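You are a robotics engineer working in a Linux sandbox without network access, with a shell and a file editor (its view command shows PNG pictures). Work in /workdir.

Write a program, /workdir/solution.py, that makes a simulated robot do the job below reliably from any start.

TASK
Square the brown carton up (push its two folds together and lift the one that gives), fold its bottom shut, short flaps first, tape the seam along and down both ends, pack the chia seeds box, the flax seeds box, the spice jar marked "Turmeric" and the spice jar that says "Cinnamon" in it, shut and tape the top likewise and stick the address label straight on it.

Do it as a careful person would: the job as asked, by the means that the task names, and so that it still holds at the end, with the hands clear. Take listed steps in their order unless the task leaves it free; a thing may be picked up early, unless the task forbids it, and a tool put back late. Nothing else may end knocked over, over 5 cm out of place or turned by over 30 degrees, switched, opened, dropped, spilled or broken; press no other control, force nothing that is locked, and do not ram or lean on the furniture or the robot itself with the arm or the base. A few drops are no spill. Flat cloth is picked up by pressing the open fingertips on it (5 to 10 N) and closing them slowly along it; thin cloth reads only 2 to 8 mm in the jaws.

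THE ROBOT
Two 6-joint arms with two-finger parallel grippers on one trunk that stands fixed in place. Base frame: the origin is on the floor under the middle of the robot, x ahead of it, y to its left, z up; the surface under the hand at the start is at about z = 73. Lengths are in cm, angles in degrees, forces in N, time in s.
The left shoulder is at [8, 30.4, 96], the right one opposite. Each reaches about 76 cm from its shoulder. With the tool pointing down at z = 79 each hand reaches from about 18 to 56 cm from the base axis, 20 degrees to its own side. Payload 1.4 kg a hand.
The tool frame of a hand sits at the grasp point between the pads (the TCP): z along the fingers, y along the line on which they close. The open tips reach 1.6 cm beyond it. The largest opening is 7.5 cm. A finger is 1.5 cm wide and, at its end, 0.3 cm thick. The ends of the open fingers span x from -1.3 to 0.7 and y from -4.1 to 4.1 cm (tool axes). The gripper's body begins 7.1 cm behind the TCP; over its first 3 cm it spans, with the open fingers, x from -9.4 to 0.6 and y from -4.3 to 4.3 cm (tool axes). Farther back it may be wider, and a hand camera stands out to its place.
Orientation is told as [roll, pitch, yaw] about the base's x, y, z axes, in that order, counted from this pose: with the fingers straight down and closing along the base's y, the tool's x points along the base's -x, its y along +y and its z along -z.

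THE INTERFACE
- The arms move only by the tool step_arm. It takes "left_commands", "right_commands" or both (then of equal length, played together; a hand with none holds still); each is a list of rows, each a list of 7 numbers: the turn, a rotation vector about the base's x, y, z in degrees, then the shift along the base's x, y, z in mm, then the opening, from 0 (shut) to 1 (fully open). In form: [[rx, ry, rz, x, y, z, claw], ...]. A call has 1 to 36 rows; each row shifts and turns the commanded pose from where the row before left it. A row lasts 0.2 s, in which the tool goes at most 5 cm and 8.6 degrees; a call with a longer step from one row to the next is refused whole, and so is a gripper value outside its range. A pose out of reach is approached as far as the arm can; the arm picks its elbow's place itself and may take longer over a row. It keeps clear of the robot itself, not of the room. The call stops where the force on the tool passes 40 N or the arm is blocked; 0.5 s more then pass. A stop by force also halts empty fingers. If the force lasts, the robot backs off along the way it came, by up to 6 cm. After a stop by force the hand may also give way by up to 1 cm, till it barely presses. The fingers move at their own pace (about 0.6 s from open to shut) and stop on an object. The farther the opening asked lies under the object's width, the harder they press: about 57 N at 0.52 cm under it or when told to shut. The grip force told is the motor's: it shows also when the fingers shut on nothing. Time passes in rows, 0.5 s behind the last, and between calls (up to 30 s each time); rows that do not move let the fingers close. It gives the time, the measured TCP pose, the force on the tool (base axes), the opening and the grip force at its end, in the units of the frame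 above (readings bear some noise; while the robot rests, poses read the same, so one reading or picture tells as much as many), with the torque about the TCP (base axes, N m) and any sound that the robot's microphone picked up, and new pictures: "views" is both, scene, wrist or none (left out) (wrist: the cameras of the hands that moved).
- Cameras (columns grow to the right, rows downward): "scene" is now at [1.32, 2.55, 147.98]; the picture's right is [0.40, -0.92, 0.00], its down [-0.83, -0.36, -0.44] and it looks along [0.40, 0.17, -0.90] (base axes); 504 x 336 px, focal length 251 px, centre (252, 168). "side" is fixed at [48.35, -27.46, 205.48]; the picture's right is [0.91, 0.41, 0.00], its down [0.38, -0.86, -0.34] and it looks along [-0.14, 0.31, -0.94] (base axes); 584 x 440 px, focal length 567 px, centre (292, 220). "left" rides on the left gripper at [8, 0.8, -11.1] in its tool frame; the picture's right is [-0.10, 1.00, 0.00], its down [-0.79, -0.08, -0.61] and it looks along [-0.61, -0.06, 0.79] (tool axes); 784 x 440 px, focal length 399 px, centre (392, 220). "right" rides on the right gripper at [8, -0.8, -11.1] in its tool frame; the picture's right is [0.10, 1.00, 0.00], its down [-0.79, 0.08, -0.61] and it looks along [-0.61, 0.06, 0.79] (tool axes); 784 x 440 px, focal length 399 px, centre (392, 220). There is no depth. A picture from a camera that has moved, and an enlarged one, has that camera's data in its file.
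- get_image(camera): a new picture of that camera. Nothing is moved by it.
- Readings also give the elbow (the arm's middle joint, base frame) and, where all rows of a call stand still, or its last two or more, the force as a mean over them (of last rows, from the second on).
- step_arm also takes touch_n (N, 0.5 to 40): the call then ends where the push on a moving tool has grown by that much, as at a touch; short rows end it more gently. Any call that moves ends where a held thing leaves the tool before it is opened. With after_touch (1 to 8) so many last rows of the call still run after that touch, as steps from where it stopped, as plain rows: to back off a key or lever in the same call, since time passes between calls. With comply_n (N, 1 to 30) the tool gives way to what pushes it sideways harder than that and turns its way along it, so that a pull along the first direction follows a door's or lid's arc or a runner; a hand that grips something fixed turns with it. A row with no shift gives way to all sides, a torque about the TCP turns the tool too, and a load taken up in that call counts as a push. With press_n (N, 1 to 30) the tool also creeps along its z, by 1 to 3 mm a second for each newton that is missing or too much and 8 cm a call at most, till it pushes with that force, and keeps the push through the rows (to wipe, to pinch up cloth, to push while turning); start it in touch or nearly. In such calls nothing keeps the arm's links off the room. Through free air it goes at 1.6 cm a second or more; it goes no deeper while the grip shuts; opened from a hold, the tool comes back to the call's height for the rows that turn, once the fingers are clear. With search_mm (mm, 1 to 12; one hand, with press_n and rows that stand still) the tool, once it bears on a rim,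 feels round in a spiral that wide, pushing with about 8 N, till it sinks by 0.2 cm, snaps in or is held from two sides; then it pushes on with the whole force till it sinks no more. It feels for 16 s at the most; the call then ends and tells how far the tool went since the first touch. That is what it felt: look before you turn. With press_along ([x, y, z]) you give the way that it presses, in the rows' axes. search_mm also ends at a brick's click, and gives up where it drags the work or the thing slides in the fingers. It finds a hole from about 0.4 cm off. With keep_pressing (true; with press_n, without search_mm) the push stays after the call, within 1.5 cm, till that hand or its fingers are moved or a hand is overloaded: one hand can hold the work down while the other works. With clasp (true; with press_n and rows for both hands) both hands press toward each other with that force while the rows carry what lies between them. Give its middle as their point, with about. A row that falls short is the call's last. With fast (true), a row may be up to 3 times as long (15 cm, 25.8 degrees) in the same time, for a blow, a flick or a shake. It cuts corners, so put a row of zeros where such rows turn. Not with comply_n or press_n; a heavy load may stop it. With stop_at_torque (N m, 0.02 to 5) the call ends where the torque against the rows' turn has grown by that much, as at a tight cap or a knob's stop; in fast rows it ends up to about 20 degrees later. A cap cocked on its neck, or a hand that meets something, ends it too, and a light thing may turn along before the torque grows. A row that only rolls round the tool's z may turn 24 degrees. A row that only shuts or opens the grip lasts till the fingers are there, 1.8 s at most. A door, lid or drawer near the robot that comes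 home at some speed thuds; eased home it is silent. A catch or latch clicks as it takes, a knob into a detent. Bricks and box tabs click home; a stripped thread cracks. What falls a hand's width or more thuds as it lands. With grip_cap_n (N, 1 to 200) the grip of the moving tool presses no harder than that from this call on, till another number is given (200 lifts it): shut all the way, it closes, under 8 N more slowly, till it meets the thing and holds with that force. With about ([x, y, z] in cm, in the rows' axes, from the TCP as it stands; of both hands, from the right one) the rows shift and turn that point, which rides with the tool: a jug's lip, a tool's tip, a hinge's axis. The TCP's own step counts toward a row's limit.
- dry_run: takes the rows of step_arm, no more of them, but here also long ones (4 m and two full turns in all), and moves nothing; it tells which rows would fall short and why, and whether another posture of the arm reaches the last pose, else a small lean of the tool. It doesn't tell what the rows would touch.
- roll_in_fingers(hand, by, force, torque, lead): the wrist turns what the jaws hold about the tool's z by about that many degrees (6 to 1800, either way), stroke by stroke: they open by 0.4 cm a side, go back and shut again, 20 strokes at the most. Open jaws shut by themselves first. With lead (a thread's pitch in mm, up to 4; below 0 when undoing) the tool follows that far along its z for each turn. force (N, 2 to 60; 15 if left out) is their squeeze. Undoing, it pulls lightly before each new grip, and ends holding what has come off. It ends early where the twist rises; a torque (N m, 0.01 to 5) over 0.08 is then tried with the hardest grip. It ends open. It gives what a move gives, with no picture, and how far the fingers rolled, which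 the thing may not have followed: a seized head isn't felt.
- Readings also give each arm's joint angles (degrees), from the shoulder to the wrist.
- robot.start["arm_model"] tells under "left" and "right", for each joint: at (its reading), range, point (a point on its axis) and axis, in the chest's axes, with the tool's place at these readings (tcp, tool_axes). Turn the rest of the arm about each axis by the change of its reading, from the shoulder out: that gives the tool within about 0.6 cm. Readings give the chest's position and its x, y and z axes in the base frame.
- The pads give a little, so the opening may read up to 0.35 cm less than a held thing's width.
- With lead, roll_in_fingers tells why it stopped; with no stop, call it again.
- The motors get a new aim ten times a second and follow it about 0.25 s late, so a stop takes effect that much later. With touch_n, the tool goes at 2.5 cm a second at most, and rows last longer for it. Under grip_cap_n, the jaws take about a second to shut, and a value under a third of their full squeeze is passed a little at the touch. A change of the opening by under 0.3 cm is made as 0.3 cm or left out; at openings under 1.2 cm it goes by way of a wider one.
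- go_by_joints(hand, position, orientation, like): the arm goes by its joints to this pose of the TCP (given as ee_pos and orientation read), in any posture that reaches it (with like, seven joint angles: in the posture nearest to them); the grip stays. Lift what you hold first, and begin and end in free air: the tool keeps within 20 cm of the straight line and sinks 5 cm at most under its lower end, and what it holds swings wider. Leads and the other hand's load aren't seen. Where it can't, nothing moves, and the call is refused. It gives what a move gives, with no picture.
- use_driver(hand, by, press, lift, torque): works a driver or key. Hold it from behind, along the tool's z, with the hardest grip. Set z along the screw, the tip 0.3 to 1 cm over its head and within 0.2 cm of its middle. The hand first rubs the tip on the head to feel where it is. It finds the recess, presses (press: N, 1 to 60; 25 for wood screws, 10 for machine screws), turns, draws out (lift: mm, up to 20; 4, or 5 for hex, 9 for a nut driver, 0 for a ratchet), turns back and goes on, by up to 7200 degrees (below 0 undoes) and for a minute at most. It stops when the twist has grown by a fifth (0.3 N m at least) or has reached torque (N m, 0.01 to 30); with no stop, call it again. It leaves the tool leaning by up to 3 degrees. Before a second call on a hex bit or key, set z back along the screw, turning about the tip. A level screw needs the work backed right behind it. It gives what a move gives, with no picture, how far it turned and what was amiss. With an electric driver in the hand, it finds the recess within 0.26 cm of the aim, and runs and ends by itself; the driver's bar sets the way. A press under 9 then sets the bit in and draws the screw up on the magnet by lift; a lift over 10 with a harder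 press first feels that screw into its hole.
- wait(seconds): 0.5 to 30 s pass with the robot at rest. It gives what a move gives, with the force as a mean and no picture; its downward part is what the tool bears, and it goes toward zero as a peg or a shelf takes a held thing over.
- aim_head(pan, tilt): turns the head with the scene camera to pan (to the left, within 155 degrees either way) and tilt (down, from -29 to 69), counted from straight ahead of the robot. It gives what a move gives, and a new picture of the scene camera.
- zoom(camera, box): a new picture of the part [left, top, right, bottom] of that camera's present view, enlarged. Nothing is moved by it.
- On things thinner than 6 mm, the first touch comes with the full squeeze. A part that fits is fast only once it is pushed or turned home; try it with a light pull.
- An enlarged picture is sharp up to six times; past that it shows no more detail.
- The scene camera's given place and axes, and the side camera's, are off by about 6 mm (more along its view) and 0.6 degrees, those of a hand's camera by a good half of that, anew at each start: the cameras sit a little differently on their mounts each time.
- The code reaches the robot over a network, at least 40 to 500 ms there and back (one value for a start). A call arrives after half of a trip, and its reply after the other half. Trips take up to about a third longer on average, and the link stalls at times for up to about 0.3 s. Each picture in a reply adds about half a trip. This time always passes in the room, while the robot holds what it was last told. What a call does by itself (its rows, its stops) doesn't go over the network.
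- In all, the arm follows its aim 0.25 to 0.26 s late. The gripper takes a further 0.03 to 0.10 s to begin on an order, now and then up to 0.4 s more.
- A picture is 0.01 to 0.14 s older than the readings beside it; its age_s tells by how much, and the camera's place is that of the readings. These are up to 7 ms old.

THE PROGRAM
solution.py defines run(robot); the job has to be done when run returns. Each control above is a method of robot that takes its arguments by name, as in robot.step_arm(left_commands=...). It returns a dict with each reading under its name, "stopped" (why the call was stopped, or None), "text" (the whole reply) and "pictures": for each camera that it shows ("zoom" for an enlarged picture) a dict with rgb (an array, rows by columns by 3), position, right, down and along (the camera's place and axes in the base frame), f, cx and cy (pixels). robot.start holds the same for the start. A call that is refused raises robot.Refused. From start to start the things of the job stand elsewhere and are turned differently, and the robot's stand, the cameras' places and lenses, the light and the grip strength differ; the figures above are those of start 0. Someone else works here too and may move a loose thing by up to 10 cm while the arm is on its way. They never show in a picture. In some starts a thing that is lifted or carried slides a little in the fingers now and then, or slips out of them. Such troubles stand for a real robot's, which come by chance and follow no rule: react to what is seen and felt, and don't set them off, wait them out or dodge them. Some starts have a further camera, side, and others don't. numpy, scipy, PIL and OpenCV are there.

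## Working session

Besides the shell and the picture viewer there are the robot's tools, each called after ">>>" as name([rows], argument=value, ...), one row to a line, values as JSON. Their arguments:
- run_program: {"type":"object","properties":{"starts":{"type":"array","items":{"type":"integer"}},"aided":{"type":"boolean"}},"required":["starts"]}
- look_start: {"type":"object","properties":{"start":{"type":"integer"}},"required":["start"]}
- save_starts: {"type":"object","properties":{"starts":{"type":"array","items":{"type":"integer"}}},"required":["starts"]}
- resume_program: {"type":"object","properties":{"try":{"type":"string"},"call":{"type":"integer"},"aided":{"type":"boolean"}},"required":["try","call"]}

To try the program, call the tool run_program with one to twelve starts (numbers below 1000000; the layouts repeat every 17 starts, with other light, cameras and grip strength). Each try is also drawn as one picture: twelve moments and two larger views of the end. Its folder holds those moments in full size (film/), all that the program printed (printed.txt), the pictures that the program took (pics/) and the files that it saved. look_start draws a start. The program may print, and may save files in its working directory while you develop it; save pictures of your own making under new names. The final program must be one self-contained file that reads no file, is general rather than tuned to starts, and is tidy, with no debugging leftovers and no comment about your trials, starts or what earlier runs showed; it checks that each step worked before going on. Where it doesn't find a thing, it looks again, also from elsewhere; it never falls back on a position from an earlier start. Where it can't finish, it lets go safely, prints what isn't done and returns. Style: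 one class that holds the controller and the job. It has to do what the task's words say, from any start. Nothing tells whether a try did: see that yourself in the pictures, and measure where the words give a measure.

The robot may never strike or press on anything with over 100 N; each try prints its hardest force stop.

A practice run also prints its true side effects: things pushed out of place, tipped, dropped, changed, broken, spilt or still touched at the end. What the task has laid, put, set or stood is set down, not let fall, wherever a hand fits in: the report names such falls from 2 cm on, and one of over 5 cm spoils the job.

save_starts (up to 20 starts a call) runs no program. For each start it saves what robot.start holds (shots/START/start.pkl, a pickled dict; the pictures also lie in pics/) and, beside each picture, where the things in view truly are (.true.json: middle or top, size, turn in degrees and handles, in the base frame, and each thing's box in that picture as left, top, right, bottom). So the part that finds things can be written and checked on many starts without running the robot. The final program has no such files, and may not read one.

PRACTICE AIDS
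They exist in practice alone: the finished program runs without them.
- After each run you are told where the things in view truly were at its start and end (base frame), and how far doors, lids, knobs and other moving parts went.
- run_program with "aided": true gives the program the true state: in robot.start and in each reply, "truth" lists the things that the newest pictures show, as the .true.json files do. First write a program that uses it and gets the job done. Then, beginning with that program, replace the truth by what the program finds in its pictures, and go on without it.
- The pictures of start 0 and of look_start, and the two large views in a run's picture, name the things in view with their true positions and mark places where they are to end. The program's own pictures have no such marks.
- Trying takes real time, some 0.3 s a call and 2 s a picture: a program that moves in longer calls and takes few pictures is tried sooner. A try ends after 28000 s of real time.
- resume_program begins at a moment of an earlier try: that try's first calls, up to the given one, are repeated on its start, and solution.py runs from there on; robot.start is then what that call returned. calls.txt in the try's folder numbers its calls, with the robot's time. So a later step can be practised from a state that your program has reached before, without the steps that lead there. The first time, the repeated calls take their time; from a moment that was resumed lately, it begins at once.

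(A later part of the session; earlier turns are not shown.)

```bash
cd /workdir && python3 - <<'E'
p='src/h_carry.py'; s=open(p).read()
s=s.replace("[3.7, 4.7], np.arange(-75, 76, 7.5)","[3.7, 4.5, 5.2], np.arange(-75, 76, 7.5)").replace("np.full(len(states) - 4, BOARD), gap, gap]","np.full(len(states) - 4, BOARD), 2, 2]")
s=s.replace("""    def leave_flap(self, hand, way, gap):
        self.move(hand, way[-2], step=1, hold=0)
        self.grip(hand, gap, hold=2)""","""    def leave_flap(self, hand, way, gap=2.):
        self.move(hand, way[-2], step=1, hold=0)
        self.grip(hand, gap, hold=2)""").replace("self.leave_flap('left', way, 3.4)","self.leave_flap('left', way)").replace("self.leave_flap(hand, way, 2.6)","self.leave_flap(hand, way)")
open(p,'w').write(s)
p='src/i_fold.py'; s=open(p).read()
s=s.replace("self.leave_flap(hand, way, 2.3)","self.leave_flap(hand, way)")
open(p,'w').write(s)
E
cat > /tmp/scan.py <<'E'
import sys; sys.path.insert(0,'/workdir/tools'); from mock3 import *
b=Mock(int(sys.argv[1]))
def long(wall,hand,up,why=0):
    b.carton['upper']=np.array(up,float)
    states=b.with_flaps(np.r_[np.linspace(0,72,6),60,45],wall)
    ways,r,al,d,le=b.flap_grips(hand,wall,states,3.)
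    r=np.where((abs(al)>5)&(al*le<0),r,-9); k=r.argmax()
    if why: b.why(pick=[k])
    return '%5.2f(%+d,%.1f,%+3d)'%(r[k],al[k],d[k],le[k])
for yaw in (-125,-110,-100,-90,-80):
  for x in (37,41):
    for y in (-18,-12):
        b.stand(x,y,yaw); w=(yaw,x,y)==(-100,41,-18)
        print(yaw,x,y,'first: R far',long(FAR,'right',(0,105,0,105),w),'L far',long(FAR,'left',(0,105,0,105),w),' second: R near',long(NEAR,'right',(0,105,42,105)),'L near',long(NEAR,'left',(0,105,42,105),w))
E
python3 /tmp/scan.py 5
```

```text
-125 37 -18 first: R far -0.72(-5,3.7,+45) L far -8.99(+7,3.7,-60)  second: R near -0.42(+7,3.7,-67) L near -7.35(-5,3.7,+75)
-125 37 -12 first: R far -0.72(-7,4.5,+52) L far -7.00(+5,5.2,-45)  second: R near -0.13(+7,3.7,-75) L near -7.69(-5,3.7,+52)
-125 41 -18 first: R far -0.21(-7,3.7,+22) L far -9.00(-7,3.7,-30)  second: R near -0.42(+7,3.7,-67) L near -7.61(-5,3.7,+75)
-125 41 -12 first: R far -0.59(-5,5.2,+60) L far -9.00(-7,3.7,-30)  second: R near -0.13(+7,3.7,-75) L near -7.85(-5,3.7,+67)
-110 37 -18 first: R far  0.31(-7,5.2,+52) L far  0.28(+7,5.2,-75)  second: R near -0.08(+7,4.5,-75) L near -0.52(-5,3.7,+75)
-110 37 -12 first: R far -0.28(-7,3.7,+75) L far  0.40(+7,5.2,-45)  second: R near  0.17(+7,5.2,-60) L near -1.41(-5,4.5,+75)
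-110 41 -18 first: R far  0.44(-7,5.2,+45) L far -0.95(+7,3.7,-75)  second: R near -0.28(+7,3.7,-75) L near -2.57(-7,4.5,+75)
-110 41 -12 first: R far  0.38(-7,5.2,+37) L far -1.52(+7,3.7,-75)  second: R near -0.15(+7,4.5,-60) L near -3.45(-5,3.7,+75)
-100 37 -18 first: R far  0.44(-7,5.2,+45) L far  0.28(+7,5.2,-75)  second: R near -1.10(+7,3.7,-75) L near -0.13(-7,3.7,+75)
-100 37 -12 first: R far  0.44(-7,5.2,+45) L far  0.38(+7,5.2,-37)  second: R near -0.23(+7,4.5,-75) L near -0.38(-7,3.7,+75)
  why right #78 0.44: margin 11@0 q=[-21.  33.  81.  77.  46.  75.] jump 35 room 0.5@7 (solid 0.5 ball 15/63 at [ 39. -27.  90.] box [ 40. -24.  88.] [6.3 0.2 3.2]) z=[ 0.79  0.58 -0.22] x=[-0.54  0.81  0.22]
  why left #701 0.28: margin 14@0 q=[ 26.  47.  67.  19.  22. -42.] jump 17 room 0.3@7 (solid 0.3 ball 15/63 at [43. -9. 90.] box [ 42. -12.  88.] [6.3 0.2 3.2]) z=[ 0.07 -0.99 -0.08] x=[ 0.95  0.1  -0.3 ]
  why left #26 -0.13: margin 1@7 q=[ 32.  57.  80. -15.   9.  42.] jump 22 room -0.2@6 (solid -0.2 ball 16/63 at [44. -9. 93.] box [ 45. -19.  92.] [8.8 0.2 3.2]) z=[-0.38 -0.91 -0.14] x=[-0.76  0.4  -0.52]
-100 41 -18 first: R far  0.44(-7,5.2,+45) L far  0.28(+7,5.2,-75)  second: R near -1.65(+5,3.7,-75) L near -0.13(-7,3.7,+75)
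-100 41 -12 first: R far  0.44(-7,5.2,+45) L far  0.44(+7,5.2,-45)  second: R near -0.51(+5,4.5,-75) L near -0.52(-7,3.7,+75)
-90 37 -18 first: R far  0.38(-7,5.2,+37) L far  0.28(+7,5.2,-75)  second: R near -2.23(+7,3.7,-75) L near -0.13(-7,3.7,+75)
-90 37 -12 first: R far  0.44(-7,5.2,+45) L far  0.28(+7,5.2,-75)  second: R near -1.42(+5,3.7,-75) L near -0.13(-7,3.7,+75)
-90 41 -18 first: R far  0.20(-7,5.2,+22) L far  0.28(+7,5.2,-75)  second: R near -3.02(+7,3.7,-75) L near -0.13(-7,3.7,+75)
-90 41 -12 first: R far  0.44(-7,5.2,+45) L far  0.28(+7,5.2,-75)  second: R near -2.12(+5,3.7,-75) L near -0.13(-7,3.7,+75)
-80 37 -18 first: R far -0.08(-7,5.2,+22) L far  0.28(+7,5.2,-75)  second: R near -3.45(+7,3.7,-75) L near -0.13(-7,3.7,+75)
-80 37 -12 first: R far  0.26(-7,5.2,+30) L far  0.28(+7,5.2,-75)  second: R near -2.70(+7,3.7,-75) L near -0.13(-7,3.7,+75)
-80 41 -18 first: R far -0.52(-5,4.5, +7) L far  0.28(+7,5.2,-75)  second: R near -4.40(+7,3.7,-75) L near -0.13(-7,3.7,+75)
-80 41 -12 first: R far -0.30(-5,5.2,+22) L far  0.28(+7,5.2,-75)  second: R near -3.66(+7,3.7,-75) L near -0.13(-7,3.7,+75)
```

```bash
cd /workdir && python3 - <<'E'
p='src/b_models.py'; s=open(p).read()
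s=s.replace('''def lying_gun_model''','''def gun_grip(camera_side, lean, place):
    """A hand's pose in the gun's frame as it holds the handle, with its camera towards the nose (1) or away (-1)."""
    along = np.multiply.outer(sin(lean), X) - np.multiply.outer(cos(lean), Z)
    return tool(along, camera_side * X, np.multiply.outer(place, X) + (0, -2, -.2) + TIP * along)


def gun_load(grip):
    """What a hand has to know of the gun that it holds: its pose, weight, centre and balls that fill it."""
    balls = np.array([(*ROLL + 2.9 * np.array([cos(a), sin(a), 0]), 3.1) for a in range(0, 360, 60)]
                     + [(x, -2, 0, 1.6) for x in (-14, -11, -8, -5, -2)]
                     + [(x, y, z, 1.2) for x, y in (ROLLER[:2], (11.5, -4), (14, -2.5), (11.5, -1)) for z in (-1.7, 1.7)])
    frame = np.linalg.inv(grip)
    return {'frame': frame, 'weight': GUN_WEIGHT, 'centre': apply(frame, X),
            'balls': np.column_stack([apply(frame, balls[:, :3]), balls[:, 3]])}


def lying_gun_model''')
s=s.replace('''def moving_panels''','''def carton_top(carton):
    """A frame in the middle of the shut upper flaps' outer face, with x along their seam."""
    return carton['frame'] @ shift((WIDTH / 2 * cos(carton['skew']), WIDTH / 2 * (sin(carton['skew']) - 1), HEIGHT / 2 + BOARD))


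def moving_panels''')
open(p,'w').write(s)
E
cat > src/j_tape.py <<'E'

    # ------------------------------------------------------------ taping

    def roller_poses(self, carton, path, grip):
        """The right hand's poses for rows of a path: the roller's place along the seam and over it, and the gun's tilt."""
        path = np.array(path, float)
        return (carton_top(carton) @ shift(np.outer(path[:, 0], X) + np.outer(path[:, 1], Z)) @ turn(Y, path[:, 2])
                @ pose(np.column_stack([-Z, X, -Y])) @ shift(-ROLLER) @ grip)

    def seam_holds(self, carton):
        """Rows of poses in which the open left fingers press both long flaps down, and the openings that go with them."""
        angles = np.array([45, 60, 75, 90])
        heights = np.r_[9, 6, 4.6 * cos(angles) + .1, 4]
        lean, side = grid([35, 45, 55], [1, -1])
        tips = np.outer(heights, Z) - np.outer(np.r_[np.full(6, 5), 8], X)
        grips = tool(np.outer(sin(lean), X) - np.outer(cos(lean), Z), -np.outer(side, X), np.zeros(3))
        return carton_top(carton) @ shift(tips) @ grips[:, None], np.array([7.5, 7.5, 6.8, 4.9, 3.8, 3.4, 3.4]), abs(lean - 45) / 20

    def edge_holds(self, carton):
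        """Rows of poses in which the open left fingers press on the far edge of the carton's top."""
        place, lean, side = grid([-3, 0, 3], [25, 35, 45, 55], [1, -1])
        tips = np.column_stack([place, np.full(len(place), WIDTH / 2 - .9), 0 * place])
        grips = tool(-np.outer(sin(lean), Y) - np.outer(cos(lean), Z), np.outer(side, Y), tips)
        return carton_top(carton) @ shift([(0, 2, 4), (0, 0, 1), (0, 0, 0)]) @ grips[:, None], abs(lean - 35) / 30 + abs(place) / 10
E
cat > /tmp/scan2.py <<'E'
import sys; sys.path.insert(0,'/workdir/tools'); from mock3 import *
b=Mock(int(sys.argv[1])); del b.solids['tape gun']
def long(wall,hand,up,why=0):
    b.carton['upper']=np.array(up,float)
    states=b.with_flaps(np.r_[np.linspace(0,72,6),60,45],wall)
    ways,r,al,d,le=b.flap_grips(hand,wall,states,3.,other=())
    r=np.where((abs(al)>5)&(al*le<0),r,-9); return r.max()
def ev(x,y,yaw,lower,t,g0):
    b.stand(x,y,yaw,(90,90,90,90),(lower,)*4); c=b.carton
    grip=gun_grip(1,t,-5.8); b.load['right']=gun_load(grip); ob=b.obstacles(['carton'])
    A=b.roller_poses(c,[(13.5,-5,g0),(10.4,-5,g0),(10.4,0,g0),(9.6,1.8,g0),(5,1,g0),(1,1,0)],grip)
    B=b.roller_poses(c,[(1,1,0),(-4,1,-20),(-8.3,1,-45),(-10.4,1,-58),(-10.4,-5,-58),(-10.4,-5,-35),(-14,-2,-35)],grip)
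    r1=b.rate('right',A[None],ob,other=(),opening=2)[0]; r2=b.rate('right',B[None],ob,other=(),opening=2)[0]
    if min(r1,r2)<-1: b.load['right']=None; return '%4.1f %4.1f     -     -'%(max(r1,-9),max(r2,-9))
    W,op,_=b.seam_holds(c); cat=lambda p:(p[0].reshape(-1,3),np.tile(p[1],len(p[0])))
    h=b.rate('left',W,ob,opening=op,other=cat(b.along('right',A[[0,3,5]],2))).max()
    W,_=b.edge_holds(c); k=b.rate('left',W,ob,opening=7.5,other=cat(b.along('right',B,2))).max()
    b.load['right']=None
    return '%4.1f %4.1f %5.1f %5.1f'%(r1,r2,h,k)
t=float(sys.argv[2]); g0=float(sys.argv[3])
for yaw in (-60,-45,-30,-15):
  for x in (39,44,49):
    for y in (-19,-13):
        a=ev(x,y,yaw,0,t,g0); c=ev(x,y,yaw,90,t,g0); b.stand(x,y,yaw)
        print(yaw,x,y,'| bottom',a,'| top',c,'| near flap R %.1f L %.1f'%(long(NEAR,'right',(0,105,42,105)),long(NEAR,'left',(0,105,42,105))))
E
python3 /tmp/scan2.py 3 20 5
```

```text
-60 39 -19 | bottom  1.0  1.0   1.0 -10.0 | top  1.0 -1.0   1.0  -7.9 | near flap R -3.6 L -0.1
-60 39 -13 | bottom  1.0  1.0   1.0  -6.5 | top  1.0 -1.0   1.0  -4.3 | near flap R -5.5 L -0.1
-60 44 -19 | bottom  1.0  1.0   1.0 -13.5 | top  1.0  1.0   1.0 -11.6 | near flap R -4.1 L -0.1
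-60 44 -13 | bottom  1.0  1.0   1.0 -10.2 | top  1.0  1.0   1.0  -8.2 | near flap R -6.5 L -0.1
-60 49 -19 | bottom  1.0  1.0   1.0 -17.3 | top  1.0  1.0   1.0 -15.4 | near flap R -5.0 L -0.1
-60 49 -13 | bottom  1.0  1.0   1.0 -14.1 | top  1.0  1.0   1.0 -12.2 | near flap R -7.7 L -0.1
-45 39 -19 | bottom  1.0  0.9   1.0  -6.0 | top  1.0 -1.6     -     - | near flap R -1.8 L -0.4
-45 39 -13 | bottom  1.0  0.9   1.0  -2.9 | top  1.0 -1.6     -     - | near flap R -3.2 L -0.4
-45 44 -19 | bottom  1.0  1.0   1.0  -9.9 | top  1.0  1.0   1.0  -7.8 | near flap R -1.9 L -0.1
-45 44 -13 | bottom  1.0  1.0   1.0  -6.7 | top  1.0  1.0   1.0  -4.5 | near flap R -3.4 L -0.1
-45 49 -19 | bottom  1.0  1.0   1.0 -13.6 | top  1.0  1.0   1.0 -11.7 | near flap R -2.1 L -0.1
-45 49 -13 | bottom  1.0  1.0   1.0 -10.6 | top  1.0  1.0   1.0  -8.5 | near flap R -3.9 L -0.1
-30 39 -19 | bottom  1.0  0.9   1.0   1.0 | top  1.0 -1.6     -     - | near flap R -0.6 L -0.4
-30 39 -13 | bottom  1.0 -1.0   1.0   1.0 | top  1.0 -1.6     -     - | near flap R -1.1 L -0.4
-30 44 -19 | bottom  1.0  0.6   1.0  -2.5 | top  1.0 -0.5   1.0  -1.5 | near flap R -0.1 L -0.1
-30 44 -13 | bottom  1.0  1.0   1.0  -1.4 | top  1.0 -0.0   1.0   0.4 | near flap R -0.7 L -0.1
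-30 49 -19 | bottom -1.4  0.8     -     - | top  1.0 -0.2   1.0  -6.3 | near flap R -0.4 L -0.1
-30 49 -13 | bottom  0.3  1.0   1.0  -5.7 | top  1.0  1.0   1.0  -4.2 | near flap R -0.5 L -0.1
-15 39 -19 | bottom -1.7 -0.1     -     - | top  1.0 -1.5     -     - | near flap R -0.4 L -0.4
-15 39 -13 | bottom  1.0  0.2   1.0   1.0 | top  1.0 -1.2     -     - | near flap R -0.4 L -0.4
-15 44 -19 | bottom -4.2 -0.5     -     - | top -1.7 -3.8     -     - | near flap R -0.1 L -0.1
-15 44 -13 | bottom -1.9  0.0     -     - | top  0.7 -1.4     -     - | near flap R -0.4 L -0.1
-15 49 -19 | bottom -8.5 -0.2     -     - | top -6.2 -1.9     -     - | near flap R -0.1 L -0.1
-15 49 -13 | bottom -6.3  0.2     -     - | top -4.0 -1.1     -     - | near flap R -0.1 L -0.1
```

```bash
cd /workdir && python3 - <<'E'
p='src/j_tape.py'; s=open(p).read()
s=s[:s.index("    def edge_holds")]+'''    def edge_holds(self, carton):
        """Rows of poses in which the shut left fingertips press on the far edge of the carton's top."""
        place, lean, heading, roll = grid([-6, -2, 2, 6], [30, 45, 58], [-90, -65, -40, -15, 10], [0, 45, -45, 90, -90, 180])
        ahead = np.column_stack([cos(heading), sin(heading), 0 * heading])
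        grips = tool(ahead * sin(lean)[:, None] - np.outer(cos(lean), Z), -ahead, np.outer(place, X) + (WIDTH / 2 - .8) * Y)
        cost = abs(lean - 30) / 40 + abs(place) / 15 + abs(sin(roll)) / 5
        return carton_top(carton) @ shift([(0, 1, 4), (0, 0, .3)]) @ (grips @ turn(Z, roll))[:, None], cost
'''
open(p,'w').write(s)
s=open('/tmp/scan2.py').read()
s=s.replace("k=b.rate('left',W,ob,opening=7.5,","k=b.rate('left',W,b.obstacles(),tips=4,opening=0,").replace("b=Mock(int(sys.argv[1])); del b.solids['tape gun']","b=Mock(int(sys.argv[1])); del b.solids['tape gun']; goods={n:b.solids[n] for n in list(THINGS)[1:]}")
s=s.replace("    grip=gun_grip","    b.solids.update({n:[] if lower else goods[n] for n in goods})\n    grip=gun_grip")
s=s.replace("    if min(r1,r2)<-1","    if (yaw,x,y,lower)==(-45,39,-13,90): b.why(1)\n    if min(r1,r2)<-1")
s=s[:s.index("for yaw in")]+'''for yaw in (-90,-75,-60,-45,-35):
  for x in (39,43,47):
    print(yaw,x,' || '.join(ev(x,y,yaw,0,t,g0)+' |'+ev(x,y,yaw,90,t,g0) for y in (-19,-13)))
'''
s=s.replace("'%4.1f %4.1f %5.1f %5.1f'","'%4.1f %4.1f %4.1f %4.1f'").replace("     -     -","    -    -")
open('/tmp/scan2.py','w').write(s)
E
python3 /tmp/scan2.py 3 20 5
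```

```text
-90 39  1.0  0.4  1.0 -0.7 | 1.0  0.4  1.0 -0.8 ||  1.0 -2.5    -    - | 1.0 -0.6  1.0 -0.5
-90 43  1.0  0.7  1.0 -0.7 | 1.0  0.7  1.0 -0.5 ||  1.0 -1.8    -    - | 1.0  0.0  1.0 -0.6
-90 47  1.0  1.0  1.0 -0.8 | 1.0  1.0  1.0 -0.7 ||  1.0 -2.1    -    - | 1.0 -0.4  1.0 -0.5
-75 39  1.0  0.9  1.0 -0.5 | 1.0  0.9  1.0 -0.5 ||  1.0  0.8  1.0 -0.5 | 1.0  0.8  1.0 -0.5
-75 43  1.0  1.0  1.0 -0.6 | 1.0  1.0  1.0 -0.5 ||  1.0  1.0  1.0 -0.7 | 1.0  1.0  1.0 -0.5
-75 47  1.0  1.0  1.0 -0.6 | 1.0  1.0  1.0 -0.6 ||  1.0  1.0  1.0 -0.6 | 1.0  1.0  1.0 -0.5
-60 39  1.0  1.0  1.0  0.9 | 1.0 -1.0  1.0  1.0 ||  1.0  1.0  1.0  0.9 | 1.0 -1.0  1.0  1.0
-60 43  1.0  1.0  1.0  0.9 | 1.0  1.0  1.0  0.9 ||  1.0  1.0  1.0  0.7 | 1.0  1.0  1.0  0.9
-60 47  1.0  1.0  1.0  0.2 | 1.0  1.0  1.0  0.8 ||  1.0  1.0  1.0 -0.1 | 1.0  1.0  1.0  0.5
  why right #0 -1.57: margin 20@3 q=[ 92.   7. 137. -32. 152. -39.] jump 42 room -1.9@4 (solid -1.9 ball 49/82 at [13. -7. 90.] box [-8.  0. 85.] [22.5 43.   4.8]) z=[ 0.87  0.46 -0.18] x=[ 0.32 -0.81 -0.5 ]
-45 39  1.0  0.9  1.0  1.0 | 1.0 -1.6    -    - ||  1.0  0.9  1.0  1.0 | 1.0 -1.6    -    -
-45 43  1.0  1.0  1.0  1.0 | 1.0  0.4  1.0  1.0 ||  1.0  1.0  1.0  1.0 | 1.0  0.4  1.0  1.0
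-45 47  1.0  1.0  1.0  1.0 | 1.0  1.0  1.0  1.0 ||  1.0  1.0  1.0  1.0 | 1.0  1.0  1.0  1.0
-35 39  1.0  0.9  1.0  1.0 | 1.0 -1.6    -    - ||  1.0 -0.8  1.0  1.0 | 1.0 -1.6    -    -
-35 43  1.0  1.0  1.0  1.0 | 1.0 -0.2  1.0  1.0 ||  1.0  1.0  1.0  1.0 | 1.0 -0.2  1.0  1.0
-35 47  1.0  1.0  1.0  1.0 | 1.0  0.5  1.0  1.0 ||  1.0  1.0  1.0  1.0 | 1.0  1.0  1.0  1.0
```

```bash
cd /workdir && cat >> src/i_fold.py <<'E'

    def short_flap_holds(self, carton):
        """Rows of poses in which the open right fingers press both short flaps down on the near side of the seam."""
        across, lean, side = grid([-1.6, -2.2, -2.8], [10, 16, 22, 28], [1, -1])
        grips = tool(np.outer(sin(lean), Y) - np.outer(cos(lean), Z), np.outer(side, Y), np.outer(across, Y))
        return carton_top(carton) @ shift(np.outer([8, 3.5, 1.5, -.7], Z)) @ grips[:, None]
E
cat > /tmp/scan3.py <<'E'
import sys; sys.path.insert(0,'/workdir/tools'); from mock3 import *
b=Mock(int(sys.argv[1])); goods={n:b.solids[n] for n in list(THINGS)[1:]}
class Stop(Exception): pass
def short(lim):
    out=[]; ob=b.best
    def best(what,rating,cost=0):
        out.append(rating.max())
        if W: b.why(1)
        if len(out)==2: raise Stop
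        return int(np.argmax(rating-cost/5))
    b.best=best
    try: b.fold_short_flaps(lim)
    except Stop: pass
    b.best=ob; return '%4.1f %4.1f'%tuple(out)
def long(wall,hand,up,**o):
    b.carton['upper']=np.array(up,float)
    states=b.with_flaps(np.r_[np.linspace(0,72,6),60,45],wall)
    ways,r,al,d,le=b.flap_grips(hand,wall,states,3.,**o)
    r=np.where((abs(al)>5)&(al*le<0),r,-9)
    if W: b.why(pick=[r.argmax()])
    return r.max()
for yaw in (-75,-65,-55,-45):
  for x in (40,43,46):
    o=[]
    for y in (-19,-13):
        W=(yaw,x,y)==(-55,43,-13)
        b.solids.update(goods); b.stand(x,y,yaw); s=short(135)+' L %4.1f %4.1f'%(long(FAR,'left',(0,105,0,105)),long(NEAR,'left',(0,105,42,105)))
        b.solids.update({n:[] for n in goods}); b.stand(x,y,yaw,lower=(90,)*4); s+=' | '+short(102)
        H=b.short_flap_holds(b.carton); b.carton['upper']=np.array([0,120,0,120.]); r=b.rate('right',H,b.obstacles(),opening=7.5,tips=2); k=r.argmax()
        if W: b.why(1)
        s+=' H %4.1f L %4.1f %4.1f'%(r[k],long(FAR,'left',(0,105,0,105),other=b.along('right',H[k,-1],7.5)),long(NEAR,'left',(0,105,42,105)))
        o.append(s)
    print(yaw,x,' || '.join(o))
E
python3 /tmp/scan3.py 3
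```

```text
-75 40  0.3  0.3 L  0.3 -0.1 |  1.0  1.0 H  1.0 L  0.1 -0.1 ||  0.7  0.1 L  0.3 -0.1 |  1.0  1.0 H  1.0 L -0.3 -0.1
-75 43  0.3  0.3 L  0.3 -0.1 |  1.0  1.0 H  1.0 L  0.1 -0.1 ||  0.7  0.1 L  0.3 -0.1 |  1.0  1.0 H  1.0 L -0.1 -0.1
-75 46 -0.2  0.3 L  0.3 -0.1 |  1.0  1.0 H  1.0 L  0.1 -0.1 ||  0.3  0.3 L  0.3 -0.1 |  1.0  1.0 H  1.0 L  0.1 -0.1
-65 40  0.5  0.2 L  0.3 -0.1 |  1.0  1.0 H  1.0 L  0.1 -0.1 ||  0.9  0.0 L  0.3 -0.1 |  1.0  1.0 H  1.0 L -0.3 -0.1
-65 43  0.3 -0.0 L  0.3 -0.1 |  1.0  1.0 H  1.0 L  0.1 -0.1 ||  0.7 -0.0 L  0.3 -0.1 |  1.0  1.0 H  1.0 L -0.3 -0.1
-65 46 -0.2  0.0 L  0.3 -0.1 |  1.0  1.0 H  1.0 L  0.1 -0.1 ||  0.5 -0.0 L  0.3 -0.1 |  1.0  1.0 H  1.0 L  0.1 -0.1
-55 40  0.5 -0.2 L  0.3 -0.1 |  1.0  1.0 H  1.0 L  0.1 -0.1 ||  0.9 -0.0 L  0.3 -0.1 |  1.0  1.0 H  1.0 L -0.3 -0.3
  why left #24 0.86: margin 9@15 q=[46. 47. 37. 69. 80. -5.] jump 24 room 1.0@11 (solid 1.0 ball 35/63 at [44. -7. 96.] box [48. -9. 92.] [8.8 0.2 3.2]) z=[ 0.19 -0.44 -0.88] x=[-0.55  0.69 -0.46]
  why right #23 -0.42: margin 2@0 q=[-5. 44. 48. 86. 63. 47.] jump 15 room -0.5@11 (solid -0.5 ball 39/63 at [ 43. -23.  92.] box [ 38. -17.  92.] [8.8 0.2 3.2]) z=[ 0.09  0.45 -0.89] x=[-0.64  0.71  0.3 ]
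  why left #701 0.28: margin 12@7 q=[ 56.  36. 135. -76. 106. -71.] jump 14 room 0.3@7 (solid 0.3 ball 15/63 at [38. -5. 90.] box [40. -8. 88.] [6.3 0.2 3.2]) z=[ 0.76 -0.65 -0.08] x=[ 0.6   0.74 -0.3 ]
  why left #26 -0.13: margin 14@7 q=[ 38.  38. 131. -74.  59.  70.] jump 15 room -0.2@6 (solid -0.2 ball 16/63 at [39. -5. 93.] box [ 47. -10.  92.] [8.8 0.2 3.2]) z=[ 0.38 -0.92 -0.14] x=[-0.82 -0.26 -0.52]
  why left #1 1.00: margin 12@15 q=[ 49.  50.  42.  70.  82. -34.] jump 19 room 2.3@11 (solid 2.3 ball 33/63 at [ 37. -13.  92.] box [ 38. -17.  86.] [8.8 0.2 3.2]) z=[ 0.11 -0.34 -0.94] x=[-0.09  0.93 -0.35]
  why right #21 1.00: margin 15@0 q=[  2.  42.  58.  73.  63. -35.] jump 15 room 1.4@11 (solid 1.4 ball 25/63 at [ 52. -16.  92.] box [48. -9. 86.] [8.8 0.2 3.2]) z=[ 0.09  0.45 -0.89] x=[-0.77 -0.54 -0.35]
  why right #1 1.00: margin 27@0 q=[ 25.  27.  82.  61.  88. -10.] jump 10 room 1.5@3 (solid 1.5 ball 24/63 at [45. -6. 92.] box [48. -9. 86.] [8.8 0.2 3.2]) z=[ 0.14  0.1  -0.98] x=[-0.81 -0.56 -0.17]
  why left #701 -0.14: margin -0@7 q=[ 56.  51. 132. -88. 106. -71.] jump 14 room -0.1@9 (solid 2.6 ball 30/63 at [31. -7. 92.] box [ 38. -17.  86.] [8.8 0.2 3.2]) z=[ 0.7  -0.69 -0.18] x=[ 0.41  0.6  -0.68]
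  why left #26 -0.13: margin 3@7 q=[ 38.  52. 128. -85.  59.  70.] jump 15 room -0.2@6 (solid -0.2 ball 16/63 at [39. -5. 87.] box [ 47. -10.  85.] [8.8 0.2 3.2]) z=[ 0.38 -0.92 -0.14] x=[-0.82 -0.26 -0.52]
-55 43  0.3 -0.6 L  0.3 -0.1 |  1.0  1.0 H  1.0 L  0.1 -0.1 ||  0.9 -0.4 L  0.3 -0.1 |  1.0  1.0 H  1.0 L -0.1 -0.1
-55 46 -0.2 -0.8 L  0.3 -0.1 |  1.0 -0.3 H  1.0 L  0.1 -0.1 ||  0.5 -0.9 L  0.3 -0.1 |  1.0  0.6 H  1.0 L  0.1 -0.1
-45 40  0.5 -1.1 L  0.3 -0.1 |  1.0  0.5 H  1.0 L -0.8 -0.1 ||  0.9 -0.7 L  0.3 -0.1 |  1.0  1.0 H  1.0 L -0.8 -0.4
-45 43  0.5 -1.2 L  0.3 -0.1 |  1.0 -0.7 H  1.0 L  0.1 -0.1 ||  0.9 -0.7 L  0.3 -0.1 |  1.0 -0.1 H  1.0 L  0.1 -0.2
-45 46 -0.3 -1.8 L  0.3 -0.1 |  1.0 -1.2 H  1.0 L  0.1 -0.1 ||  0.5 -2.2 L  0.3 -0.1 |  1.0 -1.4 H  1.0 L  0.1 -0.1
```

```bash
cd /workdir && python3 - <<'E'
p='src/i_fold.py'; s=open(p).read()
s=s[:s.index("    def fold_long_flap")]+'''    def hold_short_flaps(self):
        """Presses both short flaps down with the open right fingers, on the near side of the seam. Returns the way out."""
        across, lean, side = grid([-1.6, -2.2, -2.8], [10, 16, 22, 28], [1, -1])
        grips = tool(np.outer(sin(lean), Y) - np.outer(cos(lean), Z), np.outer(side, Y), np.outer(across, Y))
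        ways = carton_top(self.carton) @ shift(np.outer([9, 4, 2, -.6], Z)) @ grips[:, None]
        panels = carton_panels(self.with_flaps([120], RIGHT, LEFT)[0])
        way = self.choose('hold the short flaps', 'right', ways, self.obstacles(['carton']) + list(panels.values()),
                          abs(across + 2.8) + abs(lean - 22) / 20, opening=FULL_OPENING, tips=2, other=())
        self.park('left')
        self.travel('right', way[0], FULL_OPENING, hold=0)
        self.move('right', way[1], way[2], pushing(way[3], -7 * Z), step=.8, hold=2)
        self.carton, = self.with_flaps([92], RIGHT, LEFT)
        return way[2::-1]

    def fold_long_flap(self, wall):
        """Takes a long flap by its left end and turns it down about its crease, on which the hand presses."""
        first = self.carton['upper'][wall]
        gap = 3.2 if first < 20 else 2.4
        states = [dict(state, upper=np.maximum(state['upper'], (-90, 105, -90, 105)))
                  for state in self.with_flaps(np.r_[np.linspace(first, 75, 6), 60, 45], wall)]
        ways, rating, along, depth, lean = self.flap_grips('left', wall, states, gap)
        rating = np.where((abs(along) > 5) & (along * lean < 0), rating + .3, -1)
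        way = ways[self.best('fold a long flap', rating, abs(abs(lean) - 62) / 60 + depth / 4 - abs(along) / 10)]
        self.take_flap('left', way, gap)
        crease = flap_frame(self.carton, wall, 0)
        at = apply(np.linalg.inv(way[2]) @ crease, apply(np.linalg.inv(crease), way[2][:3, 3])[0] * X)
        turns = [pushing(frame, -down * Z, at, -torque * crease[:3, 0])
                 for frame, down, torque in zip(way[2:], [6] * 6 + [3, 0], [0] + [35] * 5 + [15, 0])]
        self.move('left', *turns[:6])
        self.tell('folded')
        self.call('wait', seconds=6)
        self.move('left', *turns[6:])
        self.carton, = self.with_flaps([42], wall)
        self.leave_flap('left', way)
'''
open(p,'w').write(s)
p='src/h_carry.py'; s=open(p).read()
s=s.replace('''    def stand_up(self, place):
        """Lifts the lying carton by its uppermost near flap and stands it on its far end, at a place (x, y)."""''','''    def stand_up(self, x, y, yaw):
        """Lifts the lying carton by its uppermost near flap and stands it on its far end."""''')
s=s.replace("twist = wrap(-90 - yaw_of(start))\n        share","twist = wrap(yaw - yaw_of(start))\n        share").replace("np.outer(share**2, place - start[:2, 3])","np.outer(share**2, (x, y) - start[:2, 3])")
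s=s.replace("self.resting(turn(Y, 90 * t) @ turn(Z, twist * t) @ start, *middle)","self.resting(turn(Z, twist * t**2) @ turn(start[:3, 0], -90 * t) @ start, *middle)")
open(p,'w').write(s)
E
cat > dev/t3.py <<'E'
def run(robot):
    b = Dev(robot); b.verbose = True
    b.place_carton(42.5, -16.5, -62); b.mark('placed')
    b.fold_short_flaps(102); b.mine('short', b.measure_carton(flaps=(3, 12, 3, 12))); b.mark('short')
    out = b.hold_short_flaps(); b.tell('held'); b.snap()
    b.fold_long_flap(FAR); b.move('right', *out); b.mine('far', b.measure_carton(flaps=(3, 5, 10, 5))); b.mark('far')
    b.fold_long_flap(NEAR); b.mine('near', b.measure_carton(flaps=(10, 3, 5, 3))); b.mark('long')
E
sed 's/b.verbose = True/b.verbose = True; b.stand(max(39.5, b.table_edge + 9))/' dev/t3.py > /tmp/m3.py; python3 tools/mock3.py /tmp/m3.py 5 | cut -c1-200
cat > /tmp/m4.py <<'E'
def run(robot):
    b = Dev(robot); b.verbose = True
    b.carton = lying_carton(50, -16, -86, 90)
    b.stand_up(max(42.5, b.table_edge + 11), -16.5, -62); print(b.carton['frame'].round(2))
E
python3 tools/mock3.py /tmp/m4.py 5 | cut -c1-200; ./build dev/t3.py runs/054_start5/st_0127_stood.pkl
```

```text
  move the carton ok 80/730  why right #346 -3.95: margin -31@9 q=[   8.   62.   14.  119.   55. -114.] jump 26 room 3.2@1 (solid 3.2 ball 49/63 at [ 46. -30.  97.] box [ 40. -25.  92.] [6.3 0.2 3.2])
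  fold the short flaps ok 22/96  why left #48 1.00: margin 14@15 q=[47. 43. 43. 61. 76. -9.] jump 22 room 1.3@11 (solid 1.3 ball 41/63 at [42. -7. 96.] box [ 48. -13.  92.] [8.8 0.2 3.2]) z=[ 0.18 -0.
  fold the short flaps ok 1/96  why right #21 0.42: margin 4@0 q=[ -4.  37.  52.  84.  63. -34.] jump 17 room 1.4@11 (solid 1.4 ball 25/63 at [ 51. -20.  98.] box [ 48. -13.  92.] [8.8 0.2 3.2]) z=[ 0
  hold the short flaps ok 11/24  why right #19 0.92: margin 22@0 q=[20. 14. 84. 66. 88. -8.] jump 11 room 1.1@3 (solid 1.1 ball 23/63 at [ 41. -23.  96.] box [ 37. -20.  92.] [8.8 0.2 3.2]) z=[ 0.24  
  fold a long flap ok 3/730  why left #701 0.03: margin 12@7 q=[ 56.  40. 130. -76.  99. -75.] jump 15 room 0.0@7 (solid 0.0 ball 15/63 at [39. -8. 90.] box [ 40. -11.  88.] [6.3 0.2 3.2]) z=[ 0.67 -0
  fold a long flap ok 1/730  why left #26 -0.27: margin 18@7 q=[ 39.  43. 122. -70.  52.  73.] jump 17 room -0.3@7 (solid -0.3 ball 14/63 at [36. -9. 89.] box [ 40. -11.  88.] [6.3 0.2 3.2]) z=[ 0.23 
5 mock ok t=145 cpu=2
  stand the carton up ok 3/730  why left #302 0.39: margin 5@0 q=[ 61.  46. 132. -83.  94. -81.] jump 20 room 0.5@0 (solid 0.5 ball 52/63 at [20.  6. 90.] box [-8.  0. 85.] [22.5 43.   4.8]) z=[ 0.55 
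[[  0.47   0.88   0.    42.5 ]
 [ -0.88   0.47   0.   -16.5 ]
 [  0.    -0.     1.    84.3 ]
 [  0.     0.     0.     1.  ]]
5 mock ok t=38 cpu=0
```

>>> resume_program(try="054_start5", call=127, aided=true)

```text
start 5: the program ran to its end; ended at 570 s after 60 calls; force stops 0; side effects: none; picture: runs/055_start5/film.png
truly, at the start (base frame, cm): brown carton middle [34.4, -13.4, 73.2], turned -92.0 degrees; chia seeds box middle [36.9, 15.4, 77.2], turned -87.0 degrees; brown carton inside top [30.2, -13.3, 79.8], turned -92.0 degrees; flax seeds box middle [36.7, 4.7, 77.2], turned -96.0 degrees; spice jar middle [28.4, 15.4, 77.0], turned -81.0 degrees; spice jar middle [28.2, 4.9, 77.0], turned -99.0 degrees; address label middle [46.9, 10.1, 81.0], turned -91.0 degrees; lid middle [28.4, 15.4, 79.9], turned -81.0 degrees; lid middle [28.2, 4.9, 79.9], turned -99.0 degrees; brown carton left wall middle [34.5, -10.9, 73.8], turned to 2.0 degrees (shut 90.0, open 0.0); brown carton left bottom flap middle [26.7, -10.7, 73.8], turned to 0.0 degrees (shut 90.0, open 0.0); brown carton front bottom flap middle [26.3, -13.2, 73.2], turned to 0.0 degrees (shut 90.0, open 0.0); brown carton left top flap middle [42.2, -11.1, 73.8], turned to 0.0 degrees (shut 90.0, open 0.0); parcel parts tray middle [40.8, 10.2, 73.4], turned -91.0 degrees; brown carton front top flap middle [42.5, -13.6, 73.2], turned to 0.0 degrees (shut 90.0, open 0.0); brown carton back wall middle [34.1, -26.4, 74.0], turned to 178.0 degrees (shut 90.0, open 0.0)
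truly, at the end (base frame, cm): brown carton middle [37.3, -19.9, 84.4], turned -63.0 degrees; chia seeds box middle [36.9, 15.4, 77.2], turned -87.0 degrees; brown carton inside top [43.2, -16.9, 88.6], turned -63.0 degrees; flax seeds box middle [36.7, 4.7, 77.2], turned -96.0 degrees; spice jar middle [28.4, 15.4, 77.0], turned -81.0 degrees; spice jar middle [28.2, 4.9, 77.0], turned -99.0 degrees; address label middle [46.9, 10.1, 81.0], turned -91.0 degrees; red tape gun middle [39.3, -48.0, 76.4], turned -3.0 degrees; parcel fittings tray middle [39.4, -48.6, 73.4], turned -93.0 degrees; brown carton front bottom flap middle [39.2, -18.9, 91.7], turned to 41.0 degrees (shut 90.0, open 0.0); brown carton right bottom flap middle [45.9, -22.1, 89.1], turned to 85.0 degrees (shut 90.0, open 0.0); lid middle [28.4, 15.4, 79.9], turned -81.0 degrees
truly, parts that move: brown carton left wall turns from 90 (shut) to 0 (open) degrees: 2 at the start, 2 to 135 on the way, 89.5 at the end; brown carton left bottom flap turns from 90 (shut) to 0 (open) degrees: 0 at the start, 0 to 109.7 on the way, 85.9 at the end; brown carton front bottom flap turns from 90 (shut) to 0 (open) degrees: 0 at the start, -1.8 to 75.2 on the way, 41 at the end; brown carton left top flap turns from 90 (shut) to 0 (open) degrees: 0 at the start, 0 to 0.1 on the way, 0.1 at the end; brown carton front top flap turns from 90 (shut) to 0 (open) degrees: 0 at the start, 0 to 1.7 on the way, 0.5 at the end; brown carton back wall turns from 90 (shut) to 0 (open) degrees: 178 at the start, 45 to 178 on the way, 90.5 at the end; brown carton back bottom flap turns from 90 (shut) to 0 (open) degrees: 0 at the start, -11.4 to 74.6 on the way, 33.9 at the end; brown carton right wall turns from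 90 (shut) to 0 (open) degrees: 2 at the start, 2 to 135 on the way, 89.5 at the end
  move the carton ok 77/730  why right #346 -3.65: margin -28@9 q=[   8.   62.   14.  119.   55. -114.] jump 37 room -3.1@5 (solid 3.1 ball 49/63 at [ 52. -28.  97.] box [ 44. -25.  92.] [6.3 0.2 3.2]) z=[-0.17  0.58 -0.79] x=[ 0.23 -0.76 -0.61]
  placed q=0.27 at [ 42.78 -16.96  84.3 ] yaw -63.0 skew 88 up [-1. -1.  0. -0.] [139]  C=[36.7, -20.0, 84.4] yaw -62.0 tilt 90 rightW=87
[139] placed t=432 real=24 cpu=3
  fold the short flaps ok 20/96  why left #56 0.77: margin 16@15 q=[ 52.  43.  45.  57.  90. -16.] jump 21 room 0.9@11 (solid 0.9 ball 39/63 at [ 35. -12.  95.] box [ 37. -20.  92.] [8.8 0.2 3.2]) z=[ 0.37 -0.45 -0.81] x=[-0.26  0.79 -0.55]
  fold the short flaps ok 4/96  why right #21 1.00: margin 11@0 q=[ -6.  33.  61.  80.  63. -32.] jump 16 room 1.3@11 (solid 1.3 ball 25/63 at [ 51. -21.  98.] box [ 49. -14.  92.] [8.8 0.2 3.2]) z=[ 0.16  0.44 -0.88] x=[-0.85 -0.4  -0.35]
  short q=0.28 at [ 42.65 -16.73  84.3 ] yaw -62.4 skew 88 up [-2. 62. -2. 67.] [152]  C=[36.8, -19.9, 84.4] yaw -62.0 tilt 90 rightB=61 rightW=87
[152] short t=476 real=61 cpu=5
  hold the short flaps ok 11/24  why right #19 1.00: margin 26@0 q=[19. 11. 88. 65. 87. -8.] jump 11 room 1.3@3 (solid 1.3 ball 23/63 at [ 42. -23.  96.] box [ 37. -20.  92.] [8.8 0.2 3.2]) z=[ 0.24  0.13 -0.96] x=[-0.85 -0.44 -0.28]
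[156] held C=[36.7, -19.9, 84.4] yaw -62.0 tilt 90 leftB=97 rightB=97 rightW=87
  fold a long flap ok 2/730  why left #701 -0.04: margin 16@7 q=[ 55.  41. 127. -74.  97. -74.] jump 15 room -0.1@7 (solid -0.1 ball 21/63 at [ 33. -11.  91.] box [ 37. -20.  92.] [8.8 0.2 3.2]) z=[ 0.67 -0.74 -0.07] x=[ 0.71  0.66 -0.25]
[163] folded C=[36.8, -20.0, 84.4] yaw -62.0 tilt 90 backB=74 leftB=98 rightB=98 rightW=87
  far q=0.28 at [ 42.84 -16.95  84.3 ] yaw -62.6 skew 88 up [-2. 90. 30. 89.] [173]  C=[36.8, -20.0, 84.4] yaw -62.0 tilt 90 rightB=88 rightW=87
[173] far t=530 real=117 cpu=7
  fold a long flap ok 5/730  why left #55 -0.04: margin 22@7 q=[ 37.  46. 117. -68.  50.  73.] jump 17 room -0.1@7 (solid -0.1 ball 14/63 at [38. -9. 90.] box [ 40. -12.  88.] [6.3 0.2 3.2]) z=[ 0.22 -0.97 -0.07] x=[-0.95 -0.2  -0.25]
[179] folded C=[37.0, -20.0, 84.4] yaw -63.0 tilt 90 backB=34 frontB=75 leftB=89 rightB=88 rightW=90
  near q=0.31 at [ 43.16 -16.78  84.3 ] yaw -62.6 skew 89 up [39. 88. 32. 89.] [187]  C=[37.3, -19.9, 84.4] yaw -63.0 tilt 90 frontB=41 rightB=85 rightW=90
[187] long t=569 real=154 cpu=9
```

```bash
cd /workdir && cat last; ls runs/055_start5/pics | tail -8
./last "runs/055_start5/pics/*zoom.png" 3 .8
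```

```text
#!/bin/sh
# montage of the last run's pictures: last pattern cols scale
cd /workdir; R=$(ls -dt runs/* | head -1); rm -f view/a.png; python3 tools/mont.py view/a.png ${2:-4} ${3:-.8} $(ls $R/pics/*${1:-zoom}*.png); echo $R
214_scene.json
214_scene.png
220_scene.json
220_scene.png
227_zoom.json
227_zoom.png
228_scene.json
228_scene.png
runs/055_start5ls: cannot access 'runs/055_start5/pics/*runs/055_start5/pics/*zoom.png*.png': No such file or directory
Traceback (most recent call last):
  File "/workdir/tools/mont.py", line 15, in <module>
    montage(sys.argv[4:], sys.argv[1], int(sys.argv[2]), float(sys.argv[3]))
    ~~~~~~~^^^^^^^^^^^^^^^^^^^^^^^^^^^^^^^^^^^^^^^^^^^^^^^^^^^^^^^^^^^^^^^^^
  File "/workdir/tools/mont.py", line 6, in montage
    w=max(i.width for i in ims); h=max(i.height for i in ims)
ValueError: max() iterable argument is empty
```

View /workdir/view/a.png

```text
The path /workdir/view/a.png does not exist. Please provide a valid path.
```

```bash
cd /workdir && ./last zoom 3 .8
```

```text
runs/055_start5
```

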